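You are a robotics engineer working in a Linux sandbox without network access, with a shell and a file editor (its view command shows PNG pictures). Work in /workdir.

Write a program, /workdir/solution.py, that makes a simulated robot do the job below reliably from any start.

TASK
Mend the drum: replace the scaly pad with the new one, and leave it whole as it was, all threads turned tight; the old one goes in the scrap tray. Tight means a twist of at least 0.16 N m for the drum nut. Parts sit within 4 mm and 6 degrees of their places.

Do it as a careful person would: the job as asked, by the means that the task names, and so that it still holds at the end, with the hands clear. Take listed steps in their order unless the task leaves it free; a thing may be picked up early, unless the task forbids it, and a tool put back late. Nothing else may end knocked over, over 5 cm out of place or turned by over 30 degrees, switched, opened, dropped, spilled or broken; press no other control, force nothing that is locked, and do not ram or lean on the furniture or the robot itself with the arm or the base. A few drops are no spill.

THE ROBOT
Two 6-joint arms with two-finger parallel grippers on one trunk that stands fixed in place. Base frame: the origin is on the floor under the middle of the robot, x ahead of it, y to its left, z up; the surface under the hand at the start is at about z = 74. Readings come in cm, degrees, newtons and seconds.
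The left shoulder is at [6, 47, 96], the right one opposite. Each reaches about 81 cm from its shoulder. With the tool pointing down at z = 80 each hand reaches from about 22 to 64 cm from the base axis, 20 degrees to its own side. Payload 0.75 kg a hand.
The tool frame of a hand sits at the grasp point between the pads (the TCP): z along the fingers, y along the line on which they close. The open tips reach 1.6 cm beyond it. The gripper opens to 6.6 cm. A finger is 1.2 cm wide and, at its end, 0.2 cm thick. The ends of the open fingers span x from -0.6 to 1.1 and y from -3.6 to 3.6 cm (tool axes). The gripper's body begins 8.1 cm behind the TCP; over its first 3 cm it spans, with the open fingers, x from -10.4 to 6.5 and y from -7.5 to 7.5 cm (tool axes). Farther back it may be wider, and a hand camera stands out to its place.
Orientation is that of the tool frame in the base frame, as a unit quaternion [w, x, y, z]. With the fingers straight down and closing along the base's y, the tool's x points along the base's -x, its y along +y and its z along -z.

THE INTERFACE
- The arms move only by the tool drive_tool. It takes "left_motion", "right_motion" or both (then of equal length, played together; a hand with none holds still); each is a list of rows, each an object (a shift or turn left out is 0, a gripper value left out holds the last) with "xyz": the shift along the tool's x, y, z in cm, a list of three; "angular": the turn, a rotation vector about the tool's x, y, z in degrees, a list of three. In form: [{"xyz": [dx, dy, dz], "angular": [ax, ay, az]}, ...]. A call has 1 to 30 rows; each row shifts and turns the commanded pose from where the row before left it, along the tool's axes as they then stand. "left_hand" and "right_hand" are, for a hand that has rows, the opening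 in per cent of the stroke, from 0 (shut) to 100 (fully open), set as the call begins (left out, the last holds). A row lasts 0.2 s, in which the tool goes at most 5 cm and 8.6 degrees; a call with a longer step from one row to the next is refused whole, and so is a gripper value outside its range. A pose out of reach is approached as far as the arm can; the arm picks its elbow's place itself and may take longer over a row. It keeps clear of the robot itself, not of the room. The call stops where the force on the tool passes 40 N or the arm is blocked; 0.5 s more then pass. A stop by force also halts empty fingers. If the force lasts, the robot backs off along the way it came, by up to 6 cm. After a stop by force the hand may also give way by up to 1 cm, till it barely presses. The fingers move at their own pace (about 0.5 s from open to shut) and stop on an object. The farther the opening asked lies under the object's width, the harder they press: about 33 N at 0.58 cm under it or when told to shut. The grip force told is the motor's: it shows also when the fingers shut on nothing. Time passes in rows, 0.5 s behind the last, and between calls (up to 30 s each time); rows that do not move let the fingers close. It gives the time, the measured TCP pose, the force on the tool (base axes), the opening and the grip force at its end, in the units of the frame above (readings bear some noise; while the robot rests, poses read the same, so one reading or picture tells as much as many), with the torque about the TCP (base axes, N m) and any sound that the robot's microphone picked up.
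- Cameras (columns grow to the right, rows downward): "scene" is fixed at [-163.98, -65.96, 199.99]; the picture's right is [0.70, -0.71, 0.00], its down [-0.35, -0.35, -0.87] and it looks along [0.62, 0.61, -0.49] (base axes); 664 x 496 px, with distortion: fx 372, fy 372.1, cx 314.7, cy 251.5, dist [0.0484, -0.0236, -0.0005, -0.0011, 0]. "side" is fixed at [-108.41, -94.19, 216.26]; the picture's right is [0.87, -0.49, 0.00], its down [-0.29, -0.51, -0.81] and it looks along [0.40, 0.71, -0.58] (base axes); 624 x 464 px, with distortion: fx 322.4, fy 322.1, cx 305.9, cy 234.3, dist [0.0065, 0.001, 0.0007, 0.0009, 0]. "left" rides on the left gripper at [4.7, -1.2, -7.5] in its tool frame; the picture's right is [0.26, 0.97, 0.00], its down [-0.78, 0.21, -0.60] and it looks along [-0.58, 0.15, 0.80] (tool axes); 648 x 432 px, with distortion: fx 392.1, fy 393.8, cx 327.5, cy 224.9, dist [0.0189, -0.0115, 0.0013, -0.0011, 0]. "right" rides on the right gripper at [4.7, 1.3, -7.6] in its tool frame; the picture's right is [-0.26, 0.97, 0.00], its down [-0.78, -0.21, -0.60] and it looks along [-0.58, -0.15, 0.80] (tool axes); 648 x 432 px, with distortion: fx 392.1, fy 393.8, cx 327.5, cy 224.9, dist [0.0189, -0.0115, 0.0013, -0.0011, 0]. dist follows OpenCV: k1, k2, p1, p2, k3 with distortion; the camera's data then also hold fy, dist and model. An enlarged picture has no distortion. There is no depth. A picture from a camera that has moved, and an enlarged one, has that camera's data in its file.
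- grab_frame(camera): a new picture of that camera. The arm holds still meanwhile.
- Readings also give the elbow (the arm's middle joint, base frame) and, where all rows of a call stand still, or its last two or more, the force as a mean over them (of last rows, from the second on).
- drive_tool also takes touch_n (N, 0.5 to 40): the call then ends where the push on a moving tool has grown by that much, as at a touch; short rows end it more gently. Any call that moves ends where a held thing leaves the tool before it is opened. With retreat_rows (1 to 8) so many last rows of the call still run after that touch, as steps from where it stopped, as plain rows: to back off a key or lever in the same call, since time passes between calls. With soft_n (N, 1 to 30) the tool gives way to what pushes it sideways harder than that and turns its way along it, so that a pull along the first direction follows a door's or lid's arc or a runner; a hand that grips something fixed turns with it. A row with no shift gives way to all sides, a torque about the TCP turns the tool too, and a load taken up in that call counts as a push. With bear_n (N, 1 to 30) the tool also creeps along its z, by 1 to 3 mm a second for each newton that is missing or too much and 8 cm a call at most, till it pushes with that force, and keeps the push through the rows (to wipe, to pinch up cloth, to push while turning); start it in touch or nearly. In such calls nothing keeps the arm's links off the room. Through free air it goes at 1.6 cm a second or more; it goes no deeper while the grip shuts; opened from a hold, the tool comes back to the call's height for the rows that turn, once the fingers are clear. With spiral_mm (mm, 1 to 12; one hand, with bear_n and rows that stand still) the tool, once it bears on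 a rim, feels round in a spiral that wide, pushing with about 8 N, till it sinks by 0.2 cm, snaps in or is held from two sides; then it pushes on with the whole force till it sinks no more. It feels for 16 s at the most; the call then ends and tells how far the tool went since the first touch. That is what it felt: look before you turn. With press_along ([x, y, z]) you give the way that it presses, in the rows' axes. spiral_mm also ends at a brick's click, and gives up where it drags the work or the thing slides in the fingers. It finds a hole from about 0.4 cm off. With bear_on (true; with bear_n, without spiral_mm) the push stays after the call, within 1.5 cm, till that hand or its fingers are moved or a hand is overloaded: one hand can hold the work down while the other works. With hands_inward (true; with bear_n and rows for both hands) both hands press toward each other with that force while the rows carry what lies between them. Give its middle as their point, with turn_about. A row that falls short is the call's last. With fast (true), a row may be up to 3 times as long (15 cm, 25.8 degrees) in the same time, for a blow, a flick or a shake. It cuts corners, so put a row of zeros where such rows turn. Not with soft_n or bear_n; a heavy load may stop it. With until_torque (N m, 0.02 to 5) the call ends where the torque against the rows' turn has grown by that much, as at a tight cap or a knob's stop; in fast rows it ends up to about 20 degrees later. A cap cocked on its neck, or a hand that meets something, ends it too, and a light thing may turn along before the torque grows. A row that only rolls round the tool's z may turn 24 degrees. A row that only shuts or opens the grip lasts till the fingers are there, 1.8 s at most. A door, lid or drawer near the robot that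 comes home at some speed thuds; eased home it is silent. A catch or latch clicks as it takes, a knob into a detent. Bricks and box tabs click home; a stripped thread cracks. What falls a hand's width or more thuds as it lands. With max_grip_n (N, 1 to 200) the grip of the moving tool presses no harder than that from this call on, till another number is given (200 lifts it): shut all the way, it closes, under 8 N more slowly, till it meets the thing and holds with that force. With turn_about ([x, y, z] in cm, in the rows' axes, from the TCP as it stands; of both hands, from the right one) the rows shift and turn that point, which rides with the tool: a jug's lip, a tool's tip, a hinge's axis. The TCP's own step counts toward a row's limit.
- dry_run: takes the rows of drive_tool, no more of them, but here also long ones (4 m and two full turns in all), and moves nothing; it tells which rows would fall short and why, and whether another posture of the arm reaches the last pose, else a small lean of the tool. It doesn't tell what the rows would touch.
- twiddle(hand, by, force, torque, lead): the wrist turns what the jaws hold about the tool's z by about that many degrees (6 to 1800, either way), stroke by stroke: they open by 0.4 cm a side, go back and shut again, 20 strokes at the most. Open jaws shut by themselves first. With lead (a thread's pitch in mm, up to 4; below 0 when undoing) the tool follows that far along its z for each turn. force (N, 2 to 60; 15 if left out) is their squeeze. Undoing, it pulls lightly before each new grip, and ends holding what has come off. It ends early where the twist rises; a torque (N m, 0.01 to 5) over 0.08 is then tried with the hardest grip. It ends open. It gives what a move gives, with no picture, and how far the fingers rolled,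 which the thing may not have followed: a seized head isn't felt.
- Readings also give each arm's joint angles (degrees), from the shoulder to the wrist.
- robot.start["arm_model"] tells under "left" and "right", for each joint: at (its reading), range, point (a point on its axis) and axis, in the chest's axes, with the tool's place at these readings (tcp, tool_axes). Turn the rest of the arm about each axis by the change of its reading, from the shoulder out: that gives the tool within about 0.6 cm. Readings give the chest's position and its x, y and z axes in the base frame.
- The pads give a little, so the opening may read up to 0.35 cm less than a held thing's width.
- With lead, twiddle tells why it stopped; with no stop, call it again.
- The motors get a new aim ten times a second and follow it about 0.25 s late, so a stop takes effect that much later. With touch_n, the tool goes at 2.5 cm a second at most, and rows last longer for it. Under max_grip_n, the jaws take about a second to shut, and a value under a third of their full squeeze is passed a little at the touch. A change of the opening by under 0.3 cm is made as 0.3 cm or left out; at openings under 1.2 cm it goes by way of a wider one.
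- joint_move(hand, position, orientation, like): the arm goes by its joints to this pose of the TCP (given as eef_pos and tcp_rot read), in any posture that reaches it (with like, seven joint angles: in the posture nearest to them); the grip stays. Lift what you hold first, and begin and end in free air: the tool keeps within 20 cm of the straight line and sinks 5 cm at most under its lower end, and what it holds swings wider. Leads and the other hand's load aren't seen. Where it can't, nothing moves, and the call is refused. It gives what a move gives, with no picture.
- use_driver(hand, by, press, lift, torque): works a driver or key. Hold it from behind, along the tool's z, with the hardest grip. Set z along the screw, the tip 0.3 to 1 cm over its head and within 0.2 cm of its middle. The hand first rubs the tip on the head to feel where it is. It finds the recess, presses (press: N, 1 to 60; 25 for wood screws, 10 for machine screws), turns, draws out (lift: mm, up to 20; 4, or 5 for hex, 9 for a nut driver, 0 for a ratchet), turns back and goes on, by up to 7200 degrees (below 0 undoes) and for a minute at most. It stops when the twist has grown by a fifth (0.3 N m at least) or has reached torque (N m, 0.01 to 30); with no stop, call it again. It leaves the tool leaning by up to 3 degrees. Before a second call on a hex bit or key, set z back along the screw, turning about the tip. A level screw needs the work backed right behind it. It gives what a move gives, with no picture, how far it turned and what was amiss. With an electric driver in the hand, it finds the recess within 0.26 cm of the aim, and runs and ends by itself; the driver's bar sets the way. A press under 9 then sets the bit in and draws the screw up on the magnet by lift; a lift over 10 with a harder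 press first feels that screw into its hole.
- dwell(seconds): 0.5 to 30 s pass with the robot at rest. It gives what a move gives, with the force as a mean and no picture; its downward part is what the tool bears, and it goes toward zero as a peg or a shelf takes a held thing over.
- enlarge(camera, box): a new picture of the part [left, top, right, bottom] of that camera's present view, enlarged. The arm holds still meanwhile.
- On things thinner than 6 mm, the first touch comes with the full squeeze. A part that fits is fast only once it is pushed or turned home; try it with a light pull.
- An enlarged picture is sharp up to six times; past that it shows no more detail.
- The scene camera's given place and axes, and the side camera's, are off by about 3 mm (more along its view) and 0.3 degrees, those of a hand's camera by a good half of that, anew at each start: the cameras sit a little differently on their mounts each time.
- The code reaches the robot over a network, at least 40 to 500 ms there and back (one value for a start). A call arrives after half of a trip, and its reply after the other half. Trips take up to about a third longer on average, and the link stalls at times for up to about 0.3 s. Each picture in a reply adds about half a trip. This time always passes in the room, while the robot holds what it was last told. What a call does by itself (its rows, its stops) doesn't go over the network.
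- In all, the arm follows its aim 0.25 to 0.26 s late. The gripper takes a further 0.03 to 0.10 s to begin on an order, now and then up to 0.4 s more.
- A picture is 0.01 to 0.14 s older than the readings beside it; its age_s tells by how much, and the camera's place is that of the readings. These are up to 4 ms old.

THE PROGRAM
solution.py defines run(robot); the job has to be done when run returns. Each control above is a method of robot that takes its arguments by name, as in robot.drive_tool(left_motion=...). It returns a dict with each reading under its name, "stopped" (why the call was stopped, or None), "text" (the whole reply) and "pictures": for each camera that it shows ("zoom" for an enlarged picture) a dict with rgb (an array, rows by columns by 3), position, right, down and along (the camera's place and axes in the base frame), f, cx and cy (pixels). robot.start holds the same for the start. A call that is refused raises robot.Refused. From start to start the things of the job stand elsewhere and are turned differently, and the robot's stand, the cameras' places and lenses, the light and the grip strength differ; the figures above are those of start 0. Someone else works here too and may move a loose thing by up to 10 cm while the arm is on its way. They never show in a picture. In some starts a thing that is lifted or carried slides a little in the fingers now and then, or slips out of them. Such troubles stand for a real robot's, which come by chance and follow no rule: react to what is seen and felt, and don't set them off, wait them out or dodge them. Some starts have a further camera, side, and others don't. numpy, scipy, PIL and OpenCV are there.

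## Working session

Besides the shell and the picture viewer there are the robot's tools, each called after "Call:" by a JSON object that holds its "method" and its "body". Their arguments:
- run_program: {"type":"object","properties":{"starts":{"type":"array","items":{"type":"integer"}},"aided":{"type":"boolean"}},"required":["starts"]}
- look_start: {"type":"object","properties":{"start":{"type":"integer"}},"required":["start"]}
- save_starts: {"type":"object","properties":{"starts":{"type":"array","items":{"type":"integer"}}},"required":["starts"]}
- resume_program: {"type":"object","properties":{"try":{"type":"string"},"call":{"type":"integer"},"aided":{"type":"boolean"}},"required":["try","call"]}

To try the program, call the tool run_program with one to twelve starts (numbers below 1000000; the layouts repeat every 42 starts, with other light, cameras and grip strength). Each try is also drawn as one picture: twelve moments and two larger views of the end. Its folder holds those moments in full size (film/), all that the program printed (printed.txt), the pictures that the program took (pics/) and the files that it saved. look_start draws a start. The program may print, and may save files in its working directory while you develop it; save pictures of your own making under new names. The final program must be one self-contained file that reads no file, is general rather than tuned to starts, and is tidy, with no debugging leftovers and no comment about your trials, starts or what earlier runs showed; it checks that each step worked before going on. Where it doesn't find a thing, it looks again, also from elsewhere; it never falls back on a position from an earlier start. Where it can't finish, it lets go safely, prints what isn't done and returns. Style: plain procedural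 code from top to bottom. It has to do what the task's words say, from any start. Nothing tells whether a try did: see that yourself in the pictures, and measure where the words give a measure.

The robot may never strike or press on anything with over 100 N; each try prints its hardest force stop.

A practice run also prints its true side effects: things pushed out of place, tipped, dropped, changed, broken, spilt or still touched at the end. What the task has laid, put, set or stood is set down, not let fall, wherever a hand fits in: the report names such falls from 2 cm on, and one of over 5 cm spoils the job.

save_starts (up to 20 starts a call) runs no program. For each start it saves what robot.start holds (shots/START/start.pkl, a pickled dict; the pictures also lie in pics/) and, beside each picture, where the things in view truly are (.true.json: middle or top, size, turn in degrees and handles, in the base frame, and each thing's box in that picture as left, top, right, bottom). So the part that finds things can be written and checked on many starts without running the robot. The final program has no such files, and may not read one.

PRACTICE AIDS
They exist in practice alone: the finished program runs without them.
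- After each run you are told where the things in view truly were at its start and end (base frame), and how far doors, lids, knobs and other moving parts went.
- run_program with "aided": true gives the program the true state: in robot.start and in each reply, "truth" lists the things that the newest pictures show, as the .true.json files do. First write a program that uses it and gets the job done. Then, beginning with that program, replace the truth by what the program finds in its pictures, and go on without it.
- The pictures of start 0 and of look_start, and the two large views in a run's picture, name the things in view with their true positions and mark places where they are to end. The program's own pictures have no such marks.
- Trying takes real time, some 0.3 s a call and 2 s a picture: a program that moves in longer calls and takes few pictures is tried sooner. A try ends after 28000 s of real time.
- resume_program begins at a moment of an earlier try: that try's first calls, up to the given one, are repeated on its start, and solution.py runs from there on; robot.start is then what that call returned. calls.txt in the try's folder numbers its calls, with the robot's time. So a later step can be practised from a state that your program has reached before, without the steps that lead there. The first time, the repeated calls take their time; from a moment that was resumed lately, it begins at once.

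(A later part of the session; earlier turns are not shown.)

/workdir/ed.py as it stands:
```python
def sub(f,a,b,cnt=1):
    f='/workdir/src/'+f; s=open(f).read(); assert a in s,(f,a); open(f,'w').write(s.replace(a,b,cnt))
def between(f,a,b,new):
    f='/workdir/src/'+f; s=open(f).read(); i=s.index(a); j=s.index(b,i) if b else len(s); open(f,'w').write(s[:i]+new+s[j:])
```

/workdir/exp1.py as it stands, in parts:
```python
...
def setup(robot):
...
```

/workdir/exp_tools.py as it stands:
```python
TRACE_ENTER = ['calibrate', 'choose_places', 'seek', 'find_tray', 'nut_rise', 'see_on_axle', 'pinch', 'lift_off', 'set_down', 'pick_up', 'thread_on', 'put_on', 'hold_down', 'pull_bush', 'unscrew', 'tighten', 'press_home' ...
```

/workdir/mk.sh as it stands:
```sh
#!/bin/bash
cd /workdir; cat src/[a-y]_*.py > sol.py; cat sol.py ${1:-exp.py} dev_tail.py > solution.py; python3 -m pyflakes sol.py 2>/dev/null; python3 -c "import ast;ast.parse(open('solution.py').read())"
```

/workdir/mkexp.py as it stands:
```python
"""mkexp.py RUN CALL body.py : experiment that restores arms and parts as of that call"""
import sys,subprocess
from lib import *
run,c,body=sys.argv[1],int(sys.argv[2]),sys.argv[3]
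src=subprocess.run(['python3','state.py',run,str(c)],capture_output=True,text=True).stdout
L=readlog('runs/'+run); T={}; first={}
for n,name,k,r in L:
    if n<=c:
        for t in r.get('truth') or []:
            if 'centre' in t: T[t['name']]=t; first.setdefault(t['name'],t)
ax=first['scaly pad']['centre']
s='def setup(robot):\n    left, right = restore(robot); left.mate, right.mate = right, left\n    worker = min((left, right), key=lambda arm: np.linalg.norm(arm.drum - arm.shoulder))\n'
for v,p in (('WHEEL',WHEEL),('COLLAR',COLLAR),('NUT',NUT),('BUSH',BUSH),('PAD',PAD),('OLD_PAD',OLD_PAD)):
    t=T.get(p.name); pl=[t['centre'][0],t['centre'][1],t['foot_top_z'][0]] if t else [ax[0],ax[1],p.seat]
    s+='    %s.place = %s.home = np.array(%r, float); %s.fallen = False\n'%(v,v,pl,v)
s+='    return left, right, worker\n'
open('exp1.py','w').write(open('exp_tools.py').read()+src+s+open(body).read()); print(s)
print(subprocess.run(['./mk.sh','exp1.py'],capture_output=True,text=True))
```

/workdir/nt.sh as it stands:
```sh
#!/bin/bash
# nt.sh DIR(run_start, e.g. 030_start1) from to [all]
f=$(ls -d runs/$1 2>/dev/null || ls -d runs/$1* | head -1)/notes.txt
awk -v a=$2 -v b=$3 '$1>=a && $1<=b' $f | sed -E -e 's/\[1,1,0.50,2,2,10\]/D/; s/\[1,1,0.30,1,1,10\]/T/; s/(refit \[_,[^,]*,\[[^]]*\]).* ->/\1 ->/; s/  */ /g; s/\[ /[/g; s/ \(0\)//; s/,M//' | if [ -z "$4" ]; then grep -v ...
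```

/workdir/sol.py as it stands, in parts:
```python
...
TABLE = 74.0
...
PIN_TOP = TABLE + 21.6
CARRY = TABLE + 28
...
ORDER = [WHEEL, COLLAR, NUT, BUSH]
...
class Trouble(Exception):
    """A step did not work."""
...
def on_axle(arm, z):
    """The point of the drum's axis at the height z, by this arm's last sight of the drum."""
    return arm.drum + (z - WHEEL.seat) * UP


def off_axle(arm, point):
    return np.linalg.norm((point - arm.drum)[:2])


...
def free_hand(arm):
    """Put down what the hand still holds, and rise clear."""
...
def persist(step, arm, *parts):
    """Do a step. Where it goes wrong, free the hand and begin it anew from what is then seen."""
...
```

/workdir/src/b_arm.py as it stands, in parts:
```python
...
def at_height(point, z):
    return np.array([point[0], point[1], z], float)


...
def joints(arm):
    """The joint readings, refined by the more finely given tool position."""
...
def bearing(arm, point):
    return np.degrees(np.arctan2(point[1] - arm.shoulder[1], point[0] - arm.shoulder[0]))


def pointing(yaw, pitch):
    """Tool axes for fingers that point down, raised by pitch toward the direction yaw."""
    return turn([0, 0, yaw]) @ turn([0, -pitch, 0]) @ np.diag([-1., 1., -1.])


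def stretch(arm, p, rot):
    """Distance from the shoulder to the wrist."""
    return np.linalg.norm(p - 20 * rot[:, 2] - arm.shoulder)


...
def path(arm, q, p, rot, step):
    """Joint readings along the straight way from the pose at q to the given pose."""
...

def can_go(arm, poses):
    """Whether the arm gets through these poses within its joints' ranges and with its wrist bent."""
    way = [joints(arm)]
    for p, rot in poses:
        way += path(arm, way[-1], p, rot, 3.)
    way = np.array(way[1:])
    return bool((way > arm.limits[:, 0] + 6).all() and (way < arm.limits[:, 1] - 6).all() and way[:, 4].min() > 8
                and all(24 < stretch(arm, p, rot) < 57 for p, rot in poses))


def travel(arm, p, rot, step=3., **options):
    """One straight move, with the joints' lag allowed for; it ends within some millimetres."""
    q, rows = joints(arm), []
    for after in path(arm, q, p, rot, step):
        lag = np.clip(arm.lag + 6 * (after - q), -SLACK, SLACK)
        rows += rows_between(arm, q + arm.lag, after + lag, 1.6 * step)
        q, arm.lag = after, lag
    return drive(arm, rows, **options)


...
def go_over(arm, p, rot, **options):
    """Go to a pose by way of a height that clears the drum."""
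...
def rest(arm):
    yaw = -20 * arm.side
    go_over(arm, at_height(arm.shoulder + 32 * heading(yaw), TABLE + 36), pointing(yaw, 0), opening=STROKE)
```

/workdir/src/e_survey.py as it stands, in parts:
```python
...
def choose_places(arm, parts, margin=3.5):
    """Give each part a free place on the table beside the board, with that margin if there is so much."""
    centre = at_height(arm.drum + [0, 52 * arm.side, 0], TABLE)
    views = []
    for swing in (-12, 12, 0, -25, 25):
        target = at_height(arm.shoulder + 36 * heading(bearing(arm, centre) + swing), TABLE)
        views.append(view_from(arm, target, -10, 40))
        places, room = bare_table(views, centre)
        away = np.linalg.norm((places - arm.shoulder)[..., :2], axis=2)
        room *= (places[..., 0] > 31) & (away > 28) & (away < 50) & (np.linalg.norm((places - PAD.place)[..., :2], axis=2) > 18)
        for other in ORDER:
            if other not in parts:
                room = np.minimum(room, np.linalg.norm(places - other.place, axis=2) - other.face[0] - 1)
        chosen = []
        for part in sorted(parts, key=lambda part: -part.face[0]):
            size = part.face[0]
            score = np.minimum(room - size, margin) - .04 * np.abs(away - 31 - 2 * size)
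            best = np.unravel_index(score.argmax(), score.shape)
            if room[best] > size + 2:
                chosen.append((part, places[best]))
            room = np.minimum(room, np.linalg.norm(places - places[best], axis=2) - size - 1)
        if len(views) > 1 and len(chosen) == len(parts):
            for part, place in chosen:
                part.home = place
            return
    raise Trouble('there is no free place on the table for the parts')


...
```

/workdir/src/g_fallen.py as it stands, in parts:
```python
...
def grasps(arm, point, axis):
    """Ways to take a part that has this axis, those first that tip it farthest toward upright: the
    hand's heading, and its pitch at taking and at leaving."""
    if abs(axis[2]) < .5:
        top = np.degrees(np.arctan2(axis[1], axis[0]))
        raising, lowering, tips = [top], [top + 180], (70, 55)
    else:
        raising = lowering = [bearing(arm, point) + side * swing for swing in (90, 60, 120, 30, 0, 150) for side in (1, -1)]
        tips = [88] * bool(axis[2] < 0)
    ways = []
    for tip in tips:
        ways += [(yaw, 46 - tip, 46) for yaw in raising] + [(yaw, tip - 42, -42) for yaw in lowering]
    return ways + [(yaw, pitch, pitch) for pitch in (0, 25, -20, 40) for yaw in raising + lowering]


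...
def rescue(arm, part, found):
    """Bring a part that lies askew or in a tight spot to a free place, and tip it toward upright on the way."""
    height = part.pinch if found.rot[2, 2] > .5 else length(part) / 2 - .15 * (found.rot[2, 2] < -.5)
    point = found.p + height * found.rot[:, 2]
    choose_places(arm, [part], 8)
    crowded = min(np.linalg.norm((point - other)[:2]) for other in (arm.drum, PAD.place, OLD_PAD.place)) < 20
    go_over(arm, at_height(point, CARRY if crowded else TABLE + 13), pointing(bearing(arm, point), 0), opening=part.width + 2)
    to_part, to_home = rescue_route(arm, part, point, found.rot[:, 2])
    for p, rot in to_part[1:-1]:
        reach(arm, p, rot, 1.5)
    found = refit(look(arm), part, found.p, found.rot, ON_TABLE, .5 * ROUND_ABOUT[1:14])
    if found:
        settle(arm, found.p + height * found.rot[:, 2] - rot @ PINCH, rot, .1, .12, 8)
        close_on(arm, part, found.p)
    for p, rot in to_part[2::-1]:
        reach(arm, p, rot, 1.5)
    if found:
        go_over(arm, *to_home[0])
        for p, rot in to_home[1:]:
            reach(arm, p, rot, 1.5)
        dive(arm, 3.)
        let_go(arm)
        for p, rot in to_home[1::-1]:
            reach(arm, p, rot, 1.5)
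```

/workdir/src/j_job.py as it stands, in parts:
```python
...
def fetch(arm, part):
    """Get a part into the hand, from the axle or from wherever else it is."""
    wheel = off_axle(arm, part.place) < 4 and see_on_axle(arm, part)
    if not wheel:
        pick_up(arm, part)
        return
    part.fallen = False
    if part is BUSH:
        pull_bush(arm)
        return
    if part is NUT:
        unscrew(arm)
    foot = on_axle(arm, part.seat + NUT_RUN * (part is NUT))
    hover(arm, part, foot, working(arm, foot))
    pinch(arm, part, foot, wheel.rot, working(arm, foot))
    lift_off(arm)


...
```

Call:
{"method": "run_program", "body": {"starts": [33,34,35,36,37,38,39,0,1,2], "aided": true}}

```text
start 33: the program crashed; ended at 777 s after 484 calls; force stops 0; side effects: none; picture: runs/039_start33/film.png
truly, at the start (base frame, cm): new pad middle [36.3, 15.1, 81.2], turned 105.0 degrees; end wheel middle [36.5, -6.0, 90.0], turned -90.0 degrees; thrust collar middle [36.5, -6.0, 91.9], turned -90.0 degrees; drum nut middle [36.5, -6.0, 93.1], turned -90.0 degrees; axle bush middle [36.5, -6.0, 95.0], turned -90.0 degrees; scaly pad middle [36.5, -6.0, 83.4], turned -90.0 degrees; scrap top [36.0, -32.5, 75.6], turned -90.0 degrees; drum cage middle [36.5, -6.0, 85.5], turned -90.0 degrees; drum kit board middle [32.0, -6.0, 75.5], turned -90.0 degrees; scrap tray middle [36.0, -32.5, 76.9], turned -90.0 degrees
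truly, at the end (base frame, cm): new pad middle [36.3, -6.0, 83.4], turned 101.0 degrees; end wheel middle [36.4, -6.0, 90.0], turned -91.0 degrees; drum nut middle [40.7, -67.7, 74.7], turned -54.0 degrees; axle bush middle [31.2, -56.4, 74.9], turned -160.0 degrees; scaly pad middle [35.9, -32.4, 81.6], turned -90.0 degrees; scrap top [36.0, -32.5, 75.6], turned -90.0 degrees; scrap tray middle [36.0, -32.5, 76.9], turned -90.0 degrees
INJECT pad board call 330 [36.1, 15.5, 81.2] 0
Mishap: the new pad slipped out of the fingers
INJECT nut table call 482 [40.7, -67.7, 74.7] 0
Mishap: the drum nut slipped out of the fingers
calls 484 clock 777.0 cpu 18
Traceback (most recent call last):
  File "solution.py", line 1680, in run
    try: (globals().get('experiment') or _run)(log)
         ~~~~~~~~~~~~~~~~~~~~~~~~~~~~~~~~~~~~~^^^^^
  File "solution.py", line 1563, in run
    persist(mount, worker, part)
    ~~~~~~~^^^^^^^^^^^^^^^^^^^^^
  File "solution.py", line 1517, in persist
    return step(arm, *parts)
  File "solution.py", line 1657, in g
    try: r = f(*a, **k)
             ~^^^^^^^^^
  File "solution.py", line 1482, in mount
    fetch(arm, part)
    ~~~~~^^^^^^^^^^^
  File "solution.py", line 1459, in fetch
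    pick_up(arm, part)
    ~~~~~~~^^^^^^^^^^^
  File "solution.py", line 1657, in g
    try: r = f(*a, **k)
             ~^^^^^^^^^
  File "solution.py", line 984, in pick_up
    found = hunt(arm, part)
  File "solution.py", line 1657, in g
    try: r = f(*a, **k)
             ~^^^^^^^^^
  File "solution.py", line 1090, in hunt
    areas = [(arm.drum, 7.5, [wheel_face])] * (off_axle(arm, part.place) < 12)
            ~~~~~~~~~~~~~~~~~~~~~~~~~~~~~~~~^~~~~~~~~~~~~~~~~~~~~~~~~~~~~~~~~~
TypeError: can't multiply sequence by non-int of type 'numpy.bool'

start 34: the program ran to its end; ended at 156 s after 130 calls; force stops 0; side effects: none; picture: runs/039_start34/film.png
truly, at the start (base frame, cm): new pad middle [43.8, 23.7, 81.2], turned 56.0 degrees; end wheel middle [36.5, -1.0, 90.0], turned -90.0 degrees; thrust collar middle [36.5, -1.0, 91.9], turned -90.0 degrees; drum nut middle [36.5, -1.0, 93.1], turned -90.0 degrees; scaly pad middle [36.5, -1.0, 83.4], turned -90.0 degrees; scrap top [36.0, -27.5, 75.6], turned -90.0 degrees; drum cage middle [36.5, -1.0, 85.5], turned -90.0 degrees; drum kit board middle [32.0, -1.0, 75.5], turned -90.0 degrees; scrap tray middle [36.0, -27.5, 76.9], turned -90.0 degrees
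truly, at the end (base frame, cm): new pad middle [43.8, 23.7, 81.2], turned 56.0 degrees; end wheel middle [36.5, -1.0, 90.0], turned -91.0 degrees; axle bush middle [30.8, -61.6, 74.9], turned -177.0 degrees; scaly pad middle [36.5, -1.0, 83.4], turned -91.0 degrees; scrap top [36.0, -27.5, 75.6], turned -90.0 degrees; scrap tray middle [36.0, -27.5, 76.9], turned -90.0 degrees; drum leaflet middle [64.2, -31.5, 87.3], turned -98.0 degrees; drum cage middle [36.5, -1.0, 85.5], turned -90.0 degrees
Mishap: there is no free place on the table for the parts
Mishap: there is no free place on the table for the parts
Mishap: there is no free place on the table for the parts
Mishap: there is no free place on the table for the parts
Not done: there is no free place on the table for the parts
calls 130 clock 156.4 cpu 6

start 35: the program ran to its end; ended at 519 s after 286 calls; force stops 0; side effects: none; picture: runs/039_start35/film.png
truly, at the start (base frame, cm): new pad middle [33.9, 37.5, 81.2], turned 37.0 degrees; end wheel middle [36.5, 9.0, 90.0], turned -90.0 degrees; thrust collar middle [36.5, 9.0, 91.9], turned -90.0 degrees; drum nut middle [36.5, 9.0, 93.1], turned -90.0 degrees; scaly pad middle [36.5, 9.0, 83.4], turned -90.0 degrees; scrap top [36.0, -17.5, 75.6], turned -90.0 degrees; drum cage middle [36.5, 9.0, 85.5], turned -90.0 degrees; scrap tray middle [36.0, -17.5, 76.9], turned -90.0 degrees; drum kit board middle [32.0, 9.0, 75.5], turned -90.0 degrees
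truly, at the end (base frame, cm): new pad middle [33.9, 37.5, 81.2], turned 37.0 degrees; end wheel middle [51.5, 60.4, 75.4], turned -20.0 degrees; drum nut middle [35.7, 62.7, 74.7], turned 103.0 degrees; axle bush middle [40.5, 69.1, 74.9], turned -6.0 degrees; scaly pad middle [36.5, 9.1, 83.4], turned -88.0 degrees; scrap top [36.0, -17.5, 75.6], turned -90.0 degrees; scrap tray middle [36.0, -17.5, 76.9], turned -90.0 degrees
INJECT wheel table call 248 [51.5, 60.4, 75.4] 0
Mishap: the end wheel slipped out of the fingers
Mishap: there is no free place on the table for the parts
Mishap: there is no free place on the table for the parts
Mishap: there is no free place on the table for the parts
Not done: there is no free place on the table for the parts
calls 286 clock 518.6 cpu 10

start 36: the program crashed; ended at 114 s after 83 calls; force stops 0; side effects: none; picture: runs/039_start36/film.png
truly, at the start (base frame, cm): new pad middle [37.0, 29.6, 81.2], turned 82.0 degrees; end wheel middle [36.5, -1.0, 90.0], turned -90.0 degrees; drum nut middle [36.5, -1.0, 93.1], turned -90.0 degrees; scaly pad middle [36.5, -1.0, 83.4], turned -90.0 degrees; scrap top [36.0, -27.5, 75.6], turned -90.0 degrees; drum cage middle [36.5, -1.0, 85.5], turned -90.0 degrees; drum kit board middle [32.0, -1.0, 75.5], turned -90.0 degrees; scrap tray middle [36.0, -27.5, 76.9], turned -90.0 degrees
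truly, at the end (base frame, cm): new pad middle [37.0, 29.6, 81.2], turned 82.0 degrees; end wheel middle [36.5, -0.9, 90.0], turned -90.0 degrees; thrust collar middle [36.5, -0.9, 91.9], turned -90.0 degrees; drum nut middle [36.5, -1.0, 93.1], turned -90.0 degrees; axle bush middle [37.7, 4.2, 90.7], turned 18.0 degrees; scaly pad middle [36.5, -1.0, 83.4], turned -90.0 degrees; scrap top [36.0, -27.5, 75.6], turned -90.0 degrees; drum cage middle [36.5, -1.0, 85.5], turned -90.0 degrees; drum kit board middle [32.0, -1.0, 75.5], turned -90.0 degrees; scrap tray middle [36.0, -27.5, 76.9], turned -90.0 degrees; drum leaflet middle [67.4, -27.3, 87.3], turned -105.0 degrees
INJECT bush wheel call 75 [37.7, 4.2, 90.7] 90
Mishap: the axle bush slipped out of the fingers
calls 83 clock 113.7 cpu 5
Traceback (most recent call last):
  File "solution.py", line 1680, in run
    try: (globals().get('experiment') or _run)(log)
         ~~~~~~~~~~~~~~~~~~~~~~~~~~~~~~~~~~~~~^^^^^
  File "solution.py", line 1556, in run
    persist(park, worker, part)
    ~~~~~~~^^^^^^^^^^^^^^^^^^^^
  File "solution.py", line 1517, in persist
    return step(arm, *parts)
  File "solution.py", line 1657, in g
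    try: r = f(*a, **k)
             ~^^^^^^^^^
  File "solution.py", line 1476, in park
    fetch(arm, part)
    ~~~~~^^^^^^^^^^^
  File "solution.py", line 1459, in fetch
    pick_up(arm, part)
    ~~~~~~~^^^^^^^^^^^
  File "solution.py", line 1657, in g
    try: r = f(*a, **k)
             ~^^^^^^^^^
  File "solution.py", line 984, in pick_up
    found = hunt(arm, part)
  File "solution.py", line 1657, in g
    try: r = f(*a, **k)
             ~^^^^^^^^^
  File "solution.py", line 1090, in hunt
    areas = [(arm.drum, 7.5, [wheel_face])] * (off_axle(arm, part.place) < 12)
            ~~~~~~~~~~~~~~~~~~~~~~~~~~~~~~~~^~~~~~~~~~~~~~~~~~~~~~~~~~~~~~~~~~
TypeError: can't multiply sequence by non-int of type 'numpy.bool'

start 37: the program crashed; ended at 103 s after 75 calls; force stops 0; side effects: none; picture: runs/039_start37/film.png
truly, at the start (base frame, cm): new pad middle [51.4, 28.7, 81.2], turned -165.0 degrees; end wheel middle [41.5, 4.0, 90.0], turned -90.0 degrees; drum nut middle [41.5, 4.0, 93.1], turned -90.0 degrees; axle bush middle [41.5, 4.0, 95.0], turned -90.0 degrees; scaly pad middle [41.5, 4.0, 83.4], turned -90.0 degrees; scrap top [41.0, -22.5, 75.6], turned -90.0 degrees; drum cage middle [41.5, 4.0, 85.5], turned -90.0 degrees; drum kit board middle [37.0, 4.0, 75.5], turned -90.0 degrees; scrap tray middle [41.0, -22.5, 76.9], turned -90.0 degrees
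truly, at the end (base frame, cm): new pad middle [51.4, 28.7, 81.2], turned -165.0 degrees; end wheel middle [41.4, 4.0, 90.0], turned -90.0 degrees; drum nut middle [41.5, 4.0, 93.1], turned -90.0 degrees; axle bush middle [29.1, 62.4, 74.9], turned -109.0 degrees; scaly pad middle [41.5, 4.0, 83.4], turned -90.0 degrees; scrap top [41.0, -22.5, 75.6], turned -90.0 degrees; scrap tray middle [41.0, -22.5, 76.9], turned -90.0 degrees
INJECT bush table call 69 [29.1, 62.4, 74.9] 180
Mishap: the axle bush slipped out of the fingers
calls 75 clock 102.6 cpu 5
Traceback (most recent call last):
  File "solution.py", line 1680, in run
    try: (globals().get('experiment') or _run)(log)
         ~~~~~~~~~~~~~~~~~~~~~~~~~~~~~~~~~~~~~^^^^^
  File "solution.py", line 1556, in run
    persist(park, worker, part)
    ~~~~~~~^^^^^^^^^^^^^^^^^^^^
  File "solution.py", line 1517, in persist
    return step(arm, *parts)
  File "solution.py", line 1657, in g
    try: r = f(*a, **k)
             ~^^^^^^^^^
  File "solution.py", line 1476, in park
    fetch(arm, part)
    ~~~~~^^^^^^^^^^^
  File "solution.py", line 1459, in fetch
    pick_up(arm, part)
    ~~~~~~~^^^^^^^^^^^
  File "solution.py", line 1657, in g
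    try: r = f(*a, **k)
             ~^^^^^^^^^
  File "solution.py", line 984, in pick_up
    found = hunt(arm, part)
  File "solution.py", line 1657, in g
    try: r = f(*a, **k)
             ~^^^^^^^^^
  File "solution.py", line 1090, in hunt
    areas = [(arm.drum, 7.5, [wheel_face])] * (off_axle(arm, part.place) < 12)
            ~~~~~~~~~~~~~~~~~~~~~~~~~~~~~~~~^~~~~~~~~~~~~~~~~~~~~~~~~~~~~~~~~~
TypeError: can't multiply sequence by non-int of type 'numpy.bool'

start 38: the program ran to its end; ended at 1042 s after 783 calls; force stops 0; side effects: none; picture: runs/039_start38/film.png
truly, at the start (base frame, cm): new pad middle [36.5, 14.0, 81.2], turned -132.0 degrees; end wheel middle [36.5, -6.0, 90.0], turned -90.0 degrees; drum nut middle [36.5, -6.0, 93.1], turned -90.0 degrees; axle bush middle [36.5, -6.0, 95.0], turned -90.0 degrees; scaly pad middle [36.5, -6.0, 83.4], turned -90.0 degrees; scrap top [36.0, -32.5, 75.6], turned -90.0 degrees; drum cage middle [36.5, -6.0, 85.5], turned -90.0 degrees; scrap tray middle [36.0, -32.5, 76.9], turned -90.0 degrees; drum kit board middle [32.0, -6.0, 75.5], turned -90.0 degrees; drum leaflet middle [68.3, -33.5, 87.3], turned -104.0 degrees
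truly, at the end (base frame, cm): new pad middle [36.6, -6.1, 83.4], turned -137.0 degrees; end wheel middle [36.5, -6.1, 90.0], turned -89.0 degrees; drum nut middle [36.5, -6.0, 93.1], turned 126.0 degrees; axle bush middle [36.5, -6.0, 95.0], turned -88.0 degrees; scaly pad middle [35.9, -32.1, 81.6], turned -92.0 degrees; scrap top [36.0, -32.5, 75.6], turned -90.0 degrees; scrap tray middle [36.0, -32.5, 76.9], turned -90.0 degrees; drum leaflet middle [68.3, -33.5, 87.3], turned -104.0 degrees; drum cage middle [36.5, -6.0, 85.5], turned -91.0 degrees
INJECT pad board call 331 [40.6, 18.8, 81.2] 0
Mishap: the new pad slipped out of the fingers
INJECT nut pin call 491 [36.5, -6.0, 93.9] 0
Mishap: the drum nut slipped out of the fingers
Mishap: the drum nut slipped out of the fingers
calls 783 clock 1041.8 cpu 24

start 39: the program ran to its end; ended at 692 s after 458 calls; force stops 0; side effects: none; picture: runs/039_start39/film.png
truly, at the start (base frame, cm): new pad middle [37.9, 23.4, 81.2], turned 66.0 degrees; end wheel middle [36.5, 4.0, 90.0], turned -90.0 degrees; thrust collar middle [36.5, 4.0, 91.9], turned -90.0 degrees; drum nut middle [36.5, 4.0, 93.1], turned -90.0 degrees; axle bush middle [36.5, 4.0, 95.0], turned -90.0 degrees; scaly pad middle [36.5, 4.0, 83.4], turned -90.0 degrees; scrap top [36.0, -22.5, 75.6], turned -90.0 degrees; drum cage middle [36.5, 4.0, 85.5], turned -90.0 degrees; drum kit board middle [32.0, 4.0, 75.5], turned -90.0 degrees; scrap tray middle [36.0, -22.5, 76.9], turned -90.0 degrees
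truly, at the end (base frame, cm): new pad middle [36.4, 4.0, 83.5], turned 69.0 degrees; end wheel middle [35.7, 4.9, 95.1], turned -84.0 degrees; scaly pad middle [35.8, -22.6, 81.6], turned -85.0 degrees; scrap top [36.0, -22.5, 75.6], turned -90.0 degrees; drum cage middle [36.5, 4.0, 85.5], turned -89.0 degrees; drum kit board middle [32.0, 4.0, 75.5], turned -90.0 degrees; drum leaflet middle [59.3, -30.4, 87.3], turned -90.0 degrees; scrap tray middle [36.0, -22.5, 76.9], turned -90.0 degrees
INJECT wheel pin call 386 [36.1, 4.6, 95.3] 75
Mishap: the end wheel slipped out of the fingers
Mishap: the end wheel lies where it cannot be gripped
Mishap: the end wheel was not found
Mishap: the end wheel was not found
Not done: the end wheel was not found
calls 458 clock 691.6 cpu 26

start 0: the program crashed; ended at 148 s after 85 calls; force stops 0; side effects: none; picture: runs/039_start0/film.png
truly, at the start (base frame, cm): new pad middle [49.1, 24.1, 81.2], turned -151.0 degrees; end wheel middle [41.5, -6.0, 90.0], turned -90.0 degrees; scaly pad middle [41.5, -6.0, 83.4], turned -90.0 degrees; scrap top [41.0, -32.5, 75.6], turned -90.0 degrees; drum cage middle [41.5, -6.0, 85.5], turned -90.0 degrees; drum kit board middle [37.0, -6.0, 75.5], turned -90.0 degrees; scrap tray middle [41.0, -32.5, 76.9], turned -90.0 degrees
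truly, at the end (base frame, cm): new pad middle [49.1, 24.1, 81.2], turned -151.0 degrees; end wheel middle [41.4, -6.0, 90.0], turned -90.0 degrees; axle bush middle [33.1, -56.0, 74.9], turned -109.0 degrees; scaly pad middle [41.5, -6.0, 83.4], turned -90.0 degrees; scrap top [41.0, -32.5, 75.6], turned -90.0 degrees; scrap tray middle [41.0, -32.5, 76.9], turned -90.0 degrees; drum leaflet middle [70.1, -36.6, 87.3], turned -104.0 degrees
INJECT bush table call 79 [33.1, -56.0, 74.9] 90
Mishap: the axle bush slipped out of the fingers
calls 85 clock 147.1 cpu 6
Traceback (most recent call last):
  File "solution.py", line 1680, in run
    try: (globals().get('experiment') or _run)(log)
         ~~~~~~~~~~~~~~~~~~~~~~~~~~~~~~~~~~~~~^^^^^
  File "solution.py", line 1556, in run
    persist(park, worker, part)
    ~~~~~~~^^^^^^^^^^^^^^^^^^^^
  File "solution.py", line 1517, in persist
    return step(arm, *parts)
  File "solution.py", line 1657, in g
    try: r = f(*a, **k)
             ~^^^^^^^^^
  File "solution.py", line 1476, in park
    fetch(arm, part)
    ~~~~~^^^^^^^^^^^
  File "solution.py", line 1459, in fetch
    pick_up(arm, part)
    ~~~~~~~^^^^^^^^^^^
  File "solution.py", line 1657, in g
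    try: r = f(*a, **k)
             ~^^^^^^^^^
  File "solution.py", line 984, in pick_up
    found = hunt(arm, part)
  File "solution.py", line 1657, in g
    try: r = f(*a, **k)
             ~^^^^^^^^^
  File "solution.py", line 1090, in hunt
    areas = [(arm.drum, 7.5, [wheel_face])] * (off_axle(arm, part.place) < 12)
            ~~~~~~~~~~~~~~~~~~~~~~~~~~~~~~~~^~~~~~~~~~~~~~~~~~~~~~~~~~~~~~~~~~
TypeError: can't multiply sequence by non-int of type 'numpy.bool'

start 1: the program crashed; ended at 280 s after 185 calls; force stops 0; side effects: none; picture: runs/039_start1/film.png
truly, at the start (base frame, cm): new pad middle [35.4, 11.8, 81.2], turned -90.0 degrees; end wheel middle [36.5, -6.0, 90.0], turned -90.0 degrees; thrust collar middle [36.5, -6.0, 91.9], turned -90.0 degrees; drum nut middle [36.5, -6.0, 93.1], turned -90.0 degrees; axle bush middle [36.5, -6.0, 95.0], turned -90.0 degrees; scaly pad middle [36.5, -6.0, 83.4], turned -90.0 degrees; scrap top [36.0, -32.5, 75.6], turned -90.0 degrees; drum cage middle [36.5, -6.0, 85.5], turned -90.0 degrees; drum kit board middle [32.0, -6.0, 75.5], turned -90.0 degrees; scrap tray middle [36.0, -32.5, 76.9], turned -90.0 degrees
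truly, at the end (base frame, cm): new pad middle [35.4, 11.8, 81.2], turned -90.0 degrees; end wheel middle [36.5, -6.0, 90.0], turned -88.0 degrees; thrust collar middle [36.5, -6.0, 91.9], turned -88.0 degrees; drum nut middle [34.4, -2.7, 90.5], turned 10.0 degrees; scaly pad middle [36.5, -6.0, 83.4], turned -87.0 degrees; scrap top [36.0, -32.5, 75.6], turned -90.0 degrees; drum cage middle [36.5, -6.0, 85.5], turned -87.0 degrees; drum kit board middle [32.0, -6.0, 75.5], turned -90.0 degrees; scrap tray middle [36.0, -32.5, 76.9], turned -90.0 degrees
INJECT nut wheel call 177 [34.4, -2.7, 90.5] 0
Mishap: the drum nut slipped out of the fingers
calls 185 clock 279.4 cpu 7
Traceback (most recent call last):
  File "solution.py", line 1680, in run
    try: (globals().get('experiment') or _run)(log)
         ~~~~~~~~~~~~~~~~~~~~~~~~~~~~~~~~~~~~~^^^^^
  File "solution.py", line 1556, in run
    persist(park, worker, part)
    ~~~~~~~^^^^^^^^^^^^^^^^^^^^
  File "solution.py", line 1517, in persist
    return step(arm, *parts)
  File "solution.py", line 1657, in g
    try: r = f(*a, **k)
             ~^^^^^^^^^
  File "solution.py", line 1476, in park
    fetch(arm, part)
    ~~~~~^^^^^^^^^^^
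  File "solution.py", line 1459, in fetch
    pick_up(arm, part)
    ~~~~~~~^^^^^^^^^^^
  File "solution.py", line 1657, in g
    try: r = f(*a, **k)
             ~^^^^^^^^^
  File "solution.py", line 984, in pick_up
    found = hunt(arm, part)
  File "solution.py", line 1657, in g
    try: r = f(*a, **k)
             ~^^^^^^^^^
  File "solution.py", line 1090, in hunt
    areas = [(arm.drum, 7.5, [wheel_face])] * (off_axle(arm, part.place) < 12)
            ~~~~~~~~~~~~~~~~~~~~~~~~~~~~~~~~^~~~~~~~~~~~~~~~~~~~~~~~~~~~~~~~~~
TypeError: can't multiply sequence by non-int of type 'numpy.bool'

start 2: the program ran to its end; ended at 725 s after 443 calls; force stops 0; side effects: none; picture: runs/039_start2/film.png
truly, at the start (base frame, cm): new pad middle [31.6, 13.1, 81.2], turned -7.0 degrees; end wheel middle [36.5, -6.0, 90.0], turned -90.0 degrees; thrust collar middle [36.5, -6.0, 91.9], turned -90.0 degrees; drum nut middle [36.5, -6.0, 93.1], turned -90.0 degrees; axle bush middle [36.5, -6.0, 95.0], turned -90.0 degrees; scaly pad middle [36.5, -6.0, 83.4], turned -90.0 degrees; scrap top [36.0, -32.5, 75.6], turned -90.0 degrees; drum cage middle [36.5, -6.0, 85.5], turned -90.0 degrees; scrap tray middle [36.0, -32.5, 76.9], turned -90.0 degrees; drum kit board middle [32.0, -6.0, 75.5], turned -90.0 degrees; drum leaflet middle [66.0, -36.0, 87.3], turned -99.0 degrees
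truly, at the end (base frame, cm): new pad middle [36.4, -6.0, 83.4], turned -5.0 degrees; end wheel middle [36.3, -6.6, 95.5], turned -104.0 degrees; thrust collar middle [30.6, -64.7, 74.5], turned 163.0 degrees; drum nut middle [31.2, -50.9, 74.7], turned -34.0 degrees; axle bush middle [29.6, -57.9, 74.9], turned -164.0 degrees; scaly pad middle [36.4, -32.9, 81.6], turned -87.0 degrees; scrap top [36.0, -32.5, 75.6], turned -90.0 degrees; drum cage middle [36.5, -6.0, 85.5], turned -90.0 degrees; scrap tray middle [36.0, -32.5, 76.9], turned -90.0 degrees; drum kit board middle [32.0, -6.0, 75.5], turned -90.0 degrees; drum leaflet middle [66.0, -36.0, 87.3], turned -99.0 degrees
INJECT wheel pin call 374 [36.3, -6.6, 95.5] 57
Mishap: the end wheel slipped out of the fingers
Mishap: the end wheel was not found
Mishap: the end wheel was not found
Mishap: the end wheel was not found
Not done: the end wheel was not found
calls 443 clock 724.8 cpu 26
```

```bash
cd /workdir && python3 - <<'E'
from ed import *
sub('g_fallen.py',"[(arm.drum, 7.5, [wheel_face])] * (off_axle(arm, part.place) < 12)","[(arm.drum, 7.5, [wheel_face])] if off_axle(arm, part.place) < 12 else []")
sub('g_fallen.py',"tips = [88] * bool(axis[2] < 0)","tips = [88] if axis[2] < 0 else []")
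sub('e_survey.py','''    """Give each part a free place on the table beside the board, with that margin if there is so much."""''','''    """Give each part a free place on the table beside the board, with that margin if there is so much.
    Where none is seen, the parts keep the places they have."""''')
sub('e_survey.py',"""            if other not in parts:
                room = np.minimum(room, np.linalg.norm(places - other.place, axis=2) - other.face[0] - 1)
""","""            if other not in parts:
                taken = other.home if other.home is not None and off_axle(arm, other.place) < 4 else other.place
                room = np.minimum(room, np.linalg.norm(places - taken, axis=2) - other.face[0] - 1)
""")
sub('e_survey.py',"""    raise Trouble('there is no free place""","""    if any(part.home is None for part in parts):
        raise Trouble('there is no free place""")
sub('j_job.py',"        part.fallen = False\n    try:","        part.fallen, part.home = False, None\n    try:")
E
cat exp_tools.py > exp2.py; echo "SEED, COUNT, CHOICE = 1, 3, ['bush table','bush wheel','collar wheel','nut wheel','nut table','collar table','pad cage','old tray','bush pin','collar pin','wheel table']" >> exp2.py; cat inj.py >> exp2.py; ./mk.sh exp2.py
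```

```text
(no output)
```

Call:
{"method": "run_program", "body": {"starts": [33,34,35,36,37,0], "aided": true}}

```text
start 33: the program ran to its end; ended at 233 s after 147 calls; force stops 0; side effects: none; picture: runs/040_start33/film.png
truly, at the start (base frame, cm): new pad middle [36.3, 15.1, 81.2], turned 105.0 degrees; end wheel middle [36.5, -6.0, 90.0], turned -90.0 degrees; thrust collar middle [36.5, -6.0, 91.9], turned -90.0 degrees; drum nut middle [36.5, -6.0, 93.1], turned -90.0 degrees; axle bush middle [36.5, -6.0, 95.0], turned -90.0 degrees; scaly pad middle [36.5, -6.0, 83.4], turned -90.0 degrees; scrap top [36.0, -32.5, 75.6], turned -90.0 degrees; drum cage middle [36.5, -6.0, 85.5], turned -90.0 degrees; drum kit board middle [32.0, -6.0, 75.5], turned -90.0 degrees; scrap tray middle [36.0, -32.5, 76.9], turned -90.0 degrees
truly, at the end (base frame, cm): new pad middle [36.3, 15.1, 81.2], turned 105.0 degrees; end wheel middle [36.4, -5.9, 90.0], turned -91.0 degrees; thrust collar middle [36.4, -5.9, 91.9], turned -91.0 degrees; drum nut middle [36.5, -6.0, 93.1], turned -90.0 degrees; axle bush middle [38.1, 0.3, 90.6], turned 13.0 degrees; scaly pad middle [36.5, -6.0, 83.4], turned -90.0 degrees; scrap top [36.0, -32.5, 75.6], turned -90.0 degrees; drum cage middle [36.5, -6.0, 85.5], turned -90.0 degrees; drum kit board middle [32.0, -6.0, 75.5], turned -90.0 degrees; scrap tray middle [36.0, -32.5, 76.9], turned -90.0 degrees; drum leaflet middle [66.4, -29.9, 87.3], turned -80.0 degrees
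INJECT bush wheel call 73 [38.1, 0.3, 90.6] 92
Mishap: the axle bush slipped out of the fingers
Mishap: the right arm could not get to [ 39.   0. 102.]
Mishap: the right arm could not get to [ 39.   0. 102.]
Mishap: the right arm could not get to [ 39.   0. 102.]
Not done: the right arm could not get to [ 39.   0. 102.]
calls 147 clock 232.9 cpu 10

start 34: the program ran to its end; ended at 279 s after 143 calls; force stops 0; side effects: none; picture: runs/040_start34/film.png
truly, at the start (base frame, cm): new pad middle [43.8, 23.7, 81.2], turned 56.0 degrees; end wheel middle [36.5, -1.0, 90.0], turned -90.0 degrees; thrust collar middle [36.5, -1.0, 91.9], turned -90.0 degrees; drum nut middle [36.5, -1.0, 93.1], turned -90.0 degrees; scaly pad middle [36.5, -1.0, 83.4], turned -90.0 degrees; scrap top [36.0, -27.5, 75.6], turned -90.0 degrees; drum cage middle [36.5, -1.0, 85.5], turned -90.0 degrees; drum kit board middle [32.0, -1.0, 75.5], turned -90.0 degrees; scrap tray middle [36.0, -27.5, 76.9], turned -90.0 degrees
truly, at the end (base frame, cm): new pad middle [43.8, 23.7, 81.2], turned 56.0 degrees; end wheel middle [36.5, -1.0, 90.0], turned -90.0 degrees; thrust collar middle [36.5, -1.0, 91.9], turned -90.0 degrees; drum nut middle [36.5, -1.0, 93.1], turned -90.0 degrees; axle bush middle [38.6, -3.7, 90.7], turned -88.0 degrees; scaly pad middle [36.5, -1.0, 83.4], turned -90.0 degrees; scrap top [36.0, -27.5, 75.6], turned -90.0 degrees; drum cage middle [36.5, -1.0, 85.5], turned -90.0 degrees; drum kit board middle [32.0, -1.0, 75.5], turned -90.0 degrees; scrap tray middle [36.0, -27.5, 76.9], turned -90.0 degrees; drum leaflet middle [64.2, -31.5, 87.3], turned -98.0 degrees
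INJECT bush wheel call 66 [38.6, -3.7, 90.7] 0
Mishap: the axle bush slipped out of the fingers
Mishap: the axle bush lies where it cannot be gripped
Mishap: the axle bush lies where it cannot be gripped
Mishap: the axle bush lies where it cannot be gripped
Not done: the axle bush lies where it cannot be gripped
calls 143 clock 279.2 cpu 108

start 35: the program ran to its end; ended at 1427 s after 879 calls; force stops 0; side effects: dr collar is still touched; picture: runs/040_start35/film.png
truly, at the start (base frame, cm): new pad middle [33.9, 37.5, 81.2], turned 37.0 degrees; end wheel middle [36.5, 9.0, 90.0], turned -90.0 degrees; thrust collar middle [36.5, 9.0, 91.9], turned -90.0 degrees; drum nut middle [36.5, 9.0, 93.1], turned -90.0 degrees; scaly pad middle [36.5, 9.0, 83.4], turned -90.0 degrees; scrap top [36.0, -17.5, 75.6], turned -90.0 degrees; drum cage middle [36.5, 9.0, 85.5], turned -90.0 degrees; scrap tray middle [36.0, -17.5, 76.9], turned -90.0 degrees; drum kit board middle [32.0, 9.0, 75.5], turned -90.0 degrees
truly, at the end (base frame, cm): new pad middle [36.4, 8.9, 83.4], turned 37.0 degrees; end wheel middle [36.5, 9.0, 90.0], turned -82.0 degrees; scaly pad middle [36.3, -17.8, 81.6], turned -88.0 degrees; scrap top [36.0, -17.5, 75.6], turned -90.0 degrees; scrap tray middle [36.0, -17.5, 76.9], turned -90.0 degrees; drum cage middle [36.5, 9.0, 85.5], turned -90.0 degrees; drum kit board middle [32.0, 9.0, 75.5], turned -90.0 degrees
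INJECT wheel table call 249 [49.0, 56.9, 75.4] 0
Mishap: the end wheel slipped out of the fingers
INJECT collar pin call 436 [17.9, 31.9, 76.3] 78
Mishap: the thrust collar slipped out of the fingers
Mishap: the thrust collar was not found
Mishap: the left arm could not get to [ 45. -10. 102.]
Mishap: the thrust collar was not found
Not done: the thrust collar was not found
calls 879 clock 1426.8 cpu 52

start 36: the program ran to its end; ended at 425 s after 292 calls; force stops 0; side effects: none; picture: runs/040_start36/film.png
truly, at the start (base frame, cm): new pad middle [37.0, 29.6, 81.2], turned 82.0 degrees; end wheel middle [36.5, -1.0, 90.0], turned -90.0 degrees; drum nut middle [36.5, -1.0, 93.1], turned -90.0 degrees; scaly pad middle [36.5, -1.0, 83.4], turned -90.0 degrees; scrap top [36.0, -27.5, 75.6], turned -90.0 degrees; drum cage middle [36.5, -1.0, 85.5], turned -90.0 degrees; drum kit board middle [32.0, -1.0, 75.5], turned -90.0 degrees; scrap tray middle [36.0, -27.5, 76.9], turned -90.0 degrees
truly, at the end (base frame, cm): new pad middle [37.0, 29.6, 81.2], turned 82.0 degrees; end wheel middle [36.5, -1.1, 90.0], turned -88.0 degrees; thrust collar middle [35.5, 2.6, 90.3], turned -88.0 degrees; drum nut middle [33.8, -60.3, 74.7], turned -87.0 degrees; axle bush middle [33.1, -52.5, 74.9], turned -158.0 degrees; scaly pad middle [36.5, -1.0, 83.4], turned -88.0 degrees; scrap top [36.0, -27.5, 75.6], turned -90.0 degrees; drum cage middle [36.5, -1.0, 85.5], turned -87.0 degrees; drum kit board middle [32.0, -1.0, 75.5], turned -90.0 degrees; scrap tray middle [36.0, -27.5, 76.9], turned -90.0 degrees
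INJECT collar wheel call 211 [35.5, 2.6, 90.3] 0
Mishap: the thrust collar slipped out of the fingers
Mishap: the right arm could not get to [ 36.   3. 102.]
Mishap: the right arm could not get to [ 36.   3. 102.]
Mishap: the right arm could not get to [ 36.   3. 102.]
Not done: the right arm could not get to [ 36.   3. 102.]
calls 292 clock 424.9 cpu 14

start 37: the program ran to its end; ended at 351 s after 245 calls; force stops 0; side effects: none; picture: runs/040_start37/film.png
truly, at the start (base frame, cm): new pad middle [51.4, 28.7, 81.2], turned -165.0 degrees; end wheel middle [41.5, 4.0, 90.0], turned -90.0 degrees; drum nut middle [41.5, 4.0, 93.1], turned -90.0 degrees; axle bush middle [41.5, 4.0, 95.0], turned -90.0 degrees; scaly pad middle [41.5, 4.0, 83.4], turned -90.0 degrees; scrap top [41.0, -22.5, 75.6], turned -90.0 degrees; drum cage middle [41.5, 4.0, 85.5], turned -90.0 degrees; drum kit board middle [37.0, 4.0, 75.5], turned -90.0 degrees; scrap tray middle [41.0, -22.5, 76.9], turned -90.0 degrees
truly, at the end (base frame, cm): new pad middle [51.4, 28.7, 81.2], turned -165.0 degrees; end wheel middle [41.5, 3.9, 90.0], turned -87.0 degrees; thrust collar middle [41.5, 4.0, 91.9], turned -87.0 degrees; drum nut middle [42.7, 6.9, 90.5], turned 18.0 degrees; axle bush middle [30.2, 63.4, 74.9], turned -6.0 degrees; scaly pad middle [41.5, 4.0, 83.4], turned -87.0 degrees; scrap top [41.0, -22.5, 75.6], turned -90.0 degrees; drum cage middle [41.5, 4.0, 85.5], turned -88.0 degrees; drum kit board middle [37.0, 4.0, 75.5], turned -90.0 degrees; scrap tray middle [41.0, -22.5, 76.9], turned -90.0 degrees; drum leaflet middle [70.1, -18.2, 87.3], turned -87.0 degrees
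INJECT nut wheel call 168 [42.7, 6.9, 90.5] 0
Mishap: the drum nut slipped out of the fingers
Mishap: the drum nut lies where it cannot be gripped
Mishap: the drum nut lies where it cannot be gripped
Mishap: the drum nut lies where it cannot be gripped
Not done: the drum nut lies where it cannot be gripped
calls 245 clock 350.9 cpu 13

start 0: the program ran to its end; ended at 315 s after 152 calls; force stops 0; side effects: none; picture: runs/040_start0/film.png
truly, at the start (base frame, cm): new pad middle [49.1, 24.1, 81.2], turned -151.0 degrees; end wheel middle [41.5, -6.0, 90.0], turned -90.0 degrees; scaly pad middle [41.5, -6.0, 83.4], turned -90.0 degrees; scrap top [41.0, -32.5, 75.6], turned -90.0 degrees; drum cage middle [41.5, -6.0, 85.5], turned -90.0 degrees; drum kit board middle [37.0, -6.0, 75.5], turned -90.0 degrees; scrap tray middle [41.0, -32.5, 76.9], turned -90.0 degrees
truly, at the end (base frame, cm): new pad middle [49.1, 24.1, 81.2], turned -151.0 degrees; end wheel middle [41.4, -6.0, 90.0], turned -90.0 degrees; thrust collar middle [41.4, -6.0, 91.9], turned -90.0 degrees; drum nut middle [41.5, -6.0, 93.1], turned -90.0 degrees; axle bush middle [41.3, -9.6, 90.7], turned -90.0 degrees; scaly pad middle [41.4, -6.0, 83.4], turned -90.0 degrees; scrap top [41.0, -32.5, 75.6], turned -90.0 degrees; drum cage middle [41.5, -6.0, 85.5], turned -90.0 degrees; drum kit board middle [37.0, -6.0, 75.5], turned -90.0 degrees; scrap tray middle [41.0, -32.5, 76.9], turned -90.0 degrees; drum leaflet middle [70.1, -36.6, 87.3], turned -104.0 degrees
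INJECT bush wheel call 75 [41.3, -9.6, 90.7] 0
Mishap: the axle bush slipped out of the fingers
Mishap: the axle bush lies where it cannot be gripped
Mishap: the axle bush lies where it cannot be gripped
Mishap: the axle bush lies where it cannot be gripped
Not done: the axle bush lies where it cannot be gripped
calls 152 clock 314.8 cpu 70
```

```bash
cd /workdir && python3 - <<'E'
from ed import *
between('b_arm.py','def can_go','def travel','''def can_go(arm, poses):
    """Whether the arm gets through these poses within its joints' ranges and with its wrist bent."""
    if not all(24 < stretch(arm, p, rot) < 57.5 for p, rot in poses):
        return False
    q = joints(arm)
    for p, rot in poses:
        way = np.array(path(arm, q, p, rot, 3.))
        if (way < arm.limits[:, 0] + 6).any() or (way > arm.limits[:, 1] - 6).any() or way[:, 4].min() < 8:
            return False
        q = way[-1]
    return True


''')
sub('g_fallen.py','''    go_over(arm, at_height(point, CARRY if crowded else TABLE + 13), pointing(bearing(arm, point), 0), opening=part.width + 2)
''','''    above = at_height(point, PIN_TOP + 4 if crowded else TABLE + 13)
    for pitch in range(0, 61, 5):
        rot = pointing(bearing(arm, point), pitch)
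        if stretch(arm, above, rot) < 56:
            break
    go_over(arm, above, rot, opening=part.width + 2)
''')
E
grep -n "examine ->\|hunt ->" runs/040_start{33,34,36,37,0}/notes.txt | cut -c1-150 | head -24
cat > b1.py <<'E'
def experiment(robot):
    left, right, worker = setup(robot)
    for part in ORDER: part.home = None
    part = next(p for p in ORDER if 1 < off_axle(worker, p.place) < 12); part.fallen = True; part.place = on_axle(worker, 97.)
    free_hand(worker)
    persist(park, worker, part); rest(worker)
E
python3 mkexp.py 040_start33 78 b1.py | head -8; grep -n "x .*slipped" runs/040_start{33,34,36,37,0}/notes.txt | grep "x park" | cut -c1-100
```

```text
def setup(robot):
    left, right = restore(robot); left.mate, right.mate = right, left
    worker = min((left, right), key=lambda arm: np.linalg.norm(arm.drum - arm.shoulder))
    WHEEL.place = WHEEL.home = np.array([36.4, -5.9, 88.6], float); WHEEL.fallen = False
    COLLAR.place = COLLAR.home = np.array([36.4, -5.9, 91.4], float); COLLAR.fallen = False
    NUT.place = NUT.home = np.array([36.5, -6.0, 92.4], float); NUT.fallen = False
    BUSH.place = BUSH.home = np.array([38.1, 0.3, 89.6], float); BUSH.fallen = False
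    PAD.place = PAD.home = np.array([36.3, 15.1, 75.2], float); PAD.fallen = False
runs/040_start33/notes.txt:89:  74  115.7 x park Trouble('the axle bush slipped out of the fingers')
runs/040_start34/notes.txt:87:  67   90.6 x park Trouble('the axle bush slipped out of the fingers')
runs/040_start36/notes.txt:251: 212  315.9 x park Trouble('the thrust collar slipped out of the fing
runs/040_start37/notes.txt:203: 169  254.1 x park Trouble('the drum nut slipped out of the fingers')
runs/040_start0/notes.txt:89:  76  128.3 x park Trouble('the axle bush slipped out of the fingers')
```

```bash
cd /workdir && ./mk.sh exp2.py; ./nt.sh 040_start34 66 100 all | grep -v travel | cut -c1-170 | head
```

```text
 66 89.8 INJECT bush wheel
 67 90.6 x set_down Trouble('the axle bush slipped out of the fingers')
 67 90.6 x park Trouble('the axle bush slipped out of the fingers')
 67 90.6 > free_hand [right]
 68 91.4 free_hand -> None (1) 
 68 91.4 > park [right,axle bush]
 68 91.4 > choose_places [right,[end wheel,thrust collar,drum nut,axle bush]]
 72 97.7 choose_places -> None (4) 
 72 97.7 > see_on_axle [right,axle bush]
 74 101.6 locate [_,end wheel,[36.44 -0.98 88.61],2.50,D,_] -> <[36.38 -0.97 88.64] t[0.2 -0. ] seen 0.61 sup 0.93> end wheel [36.5, -1.0, 90.0] t0
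```

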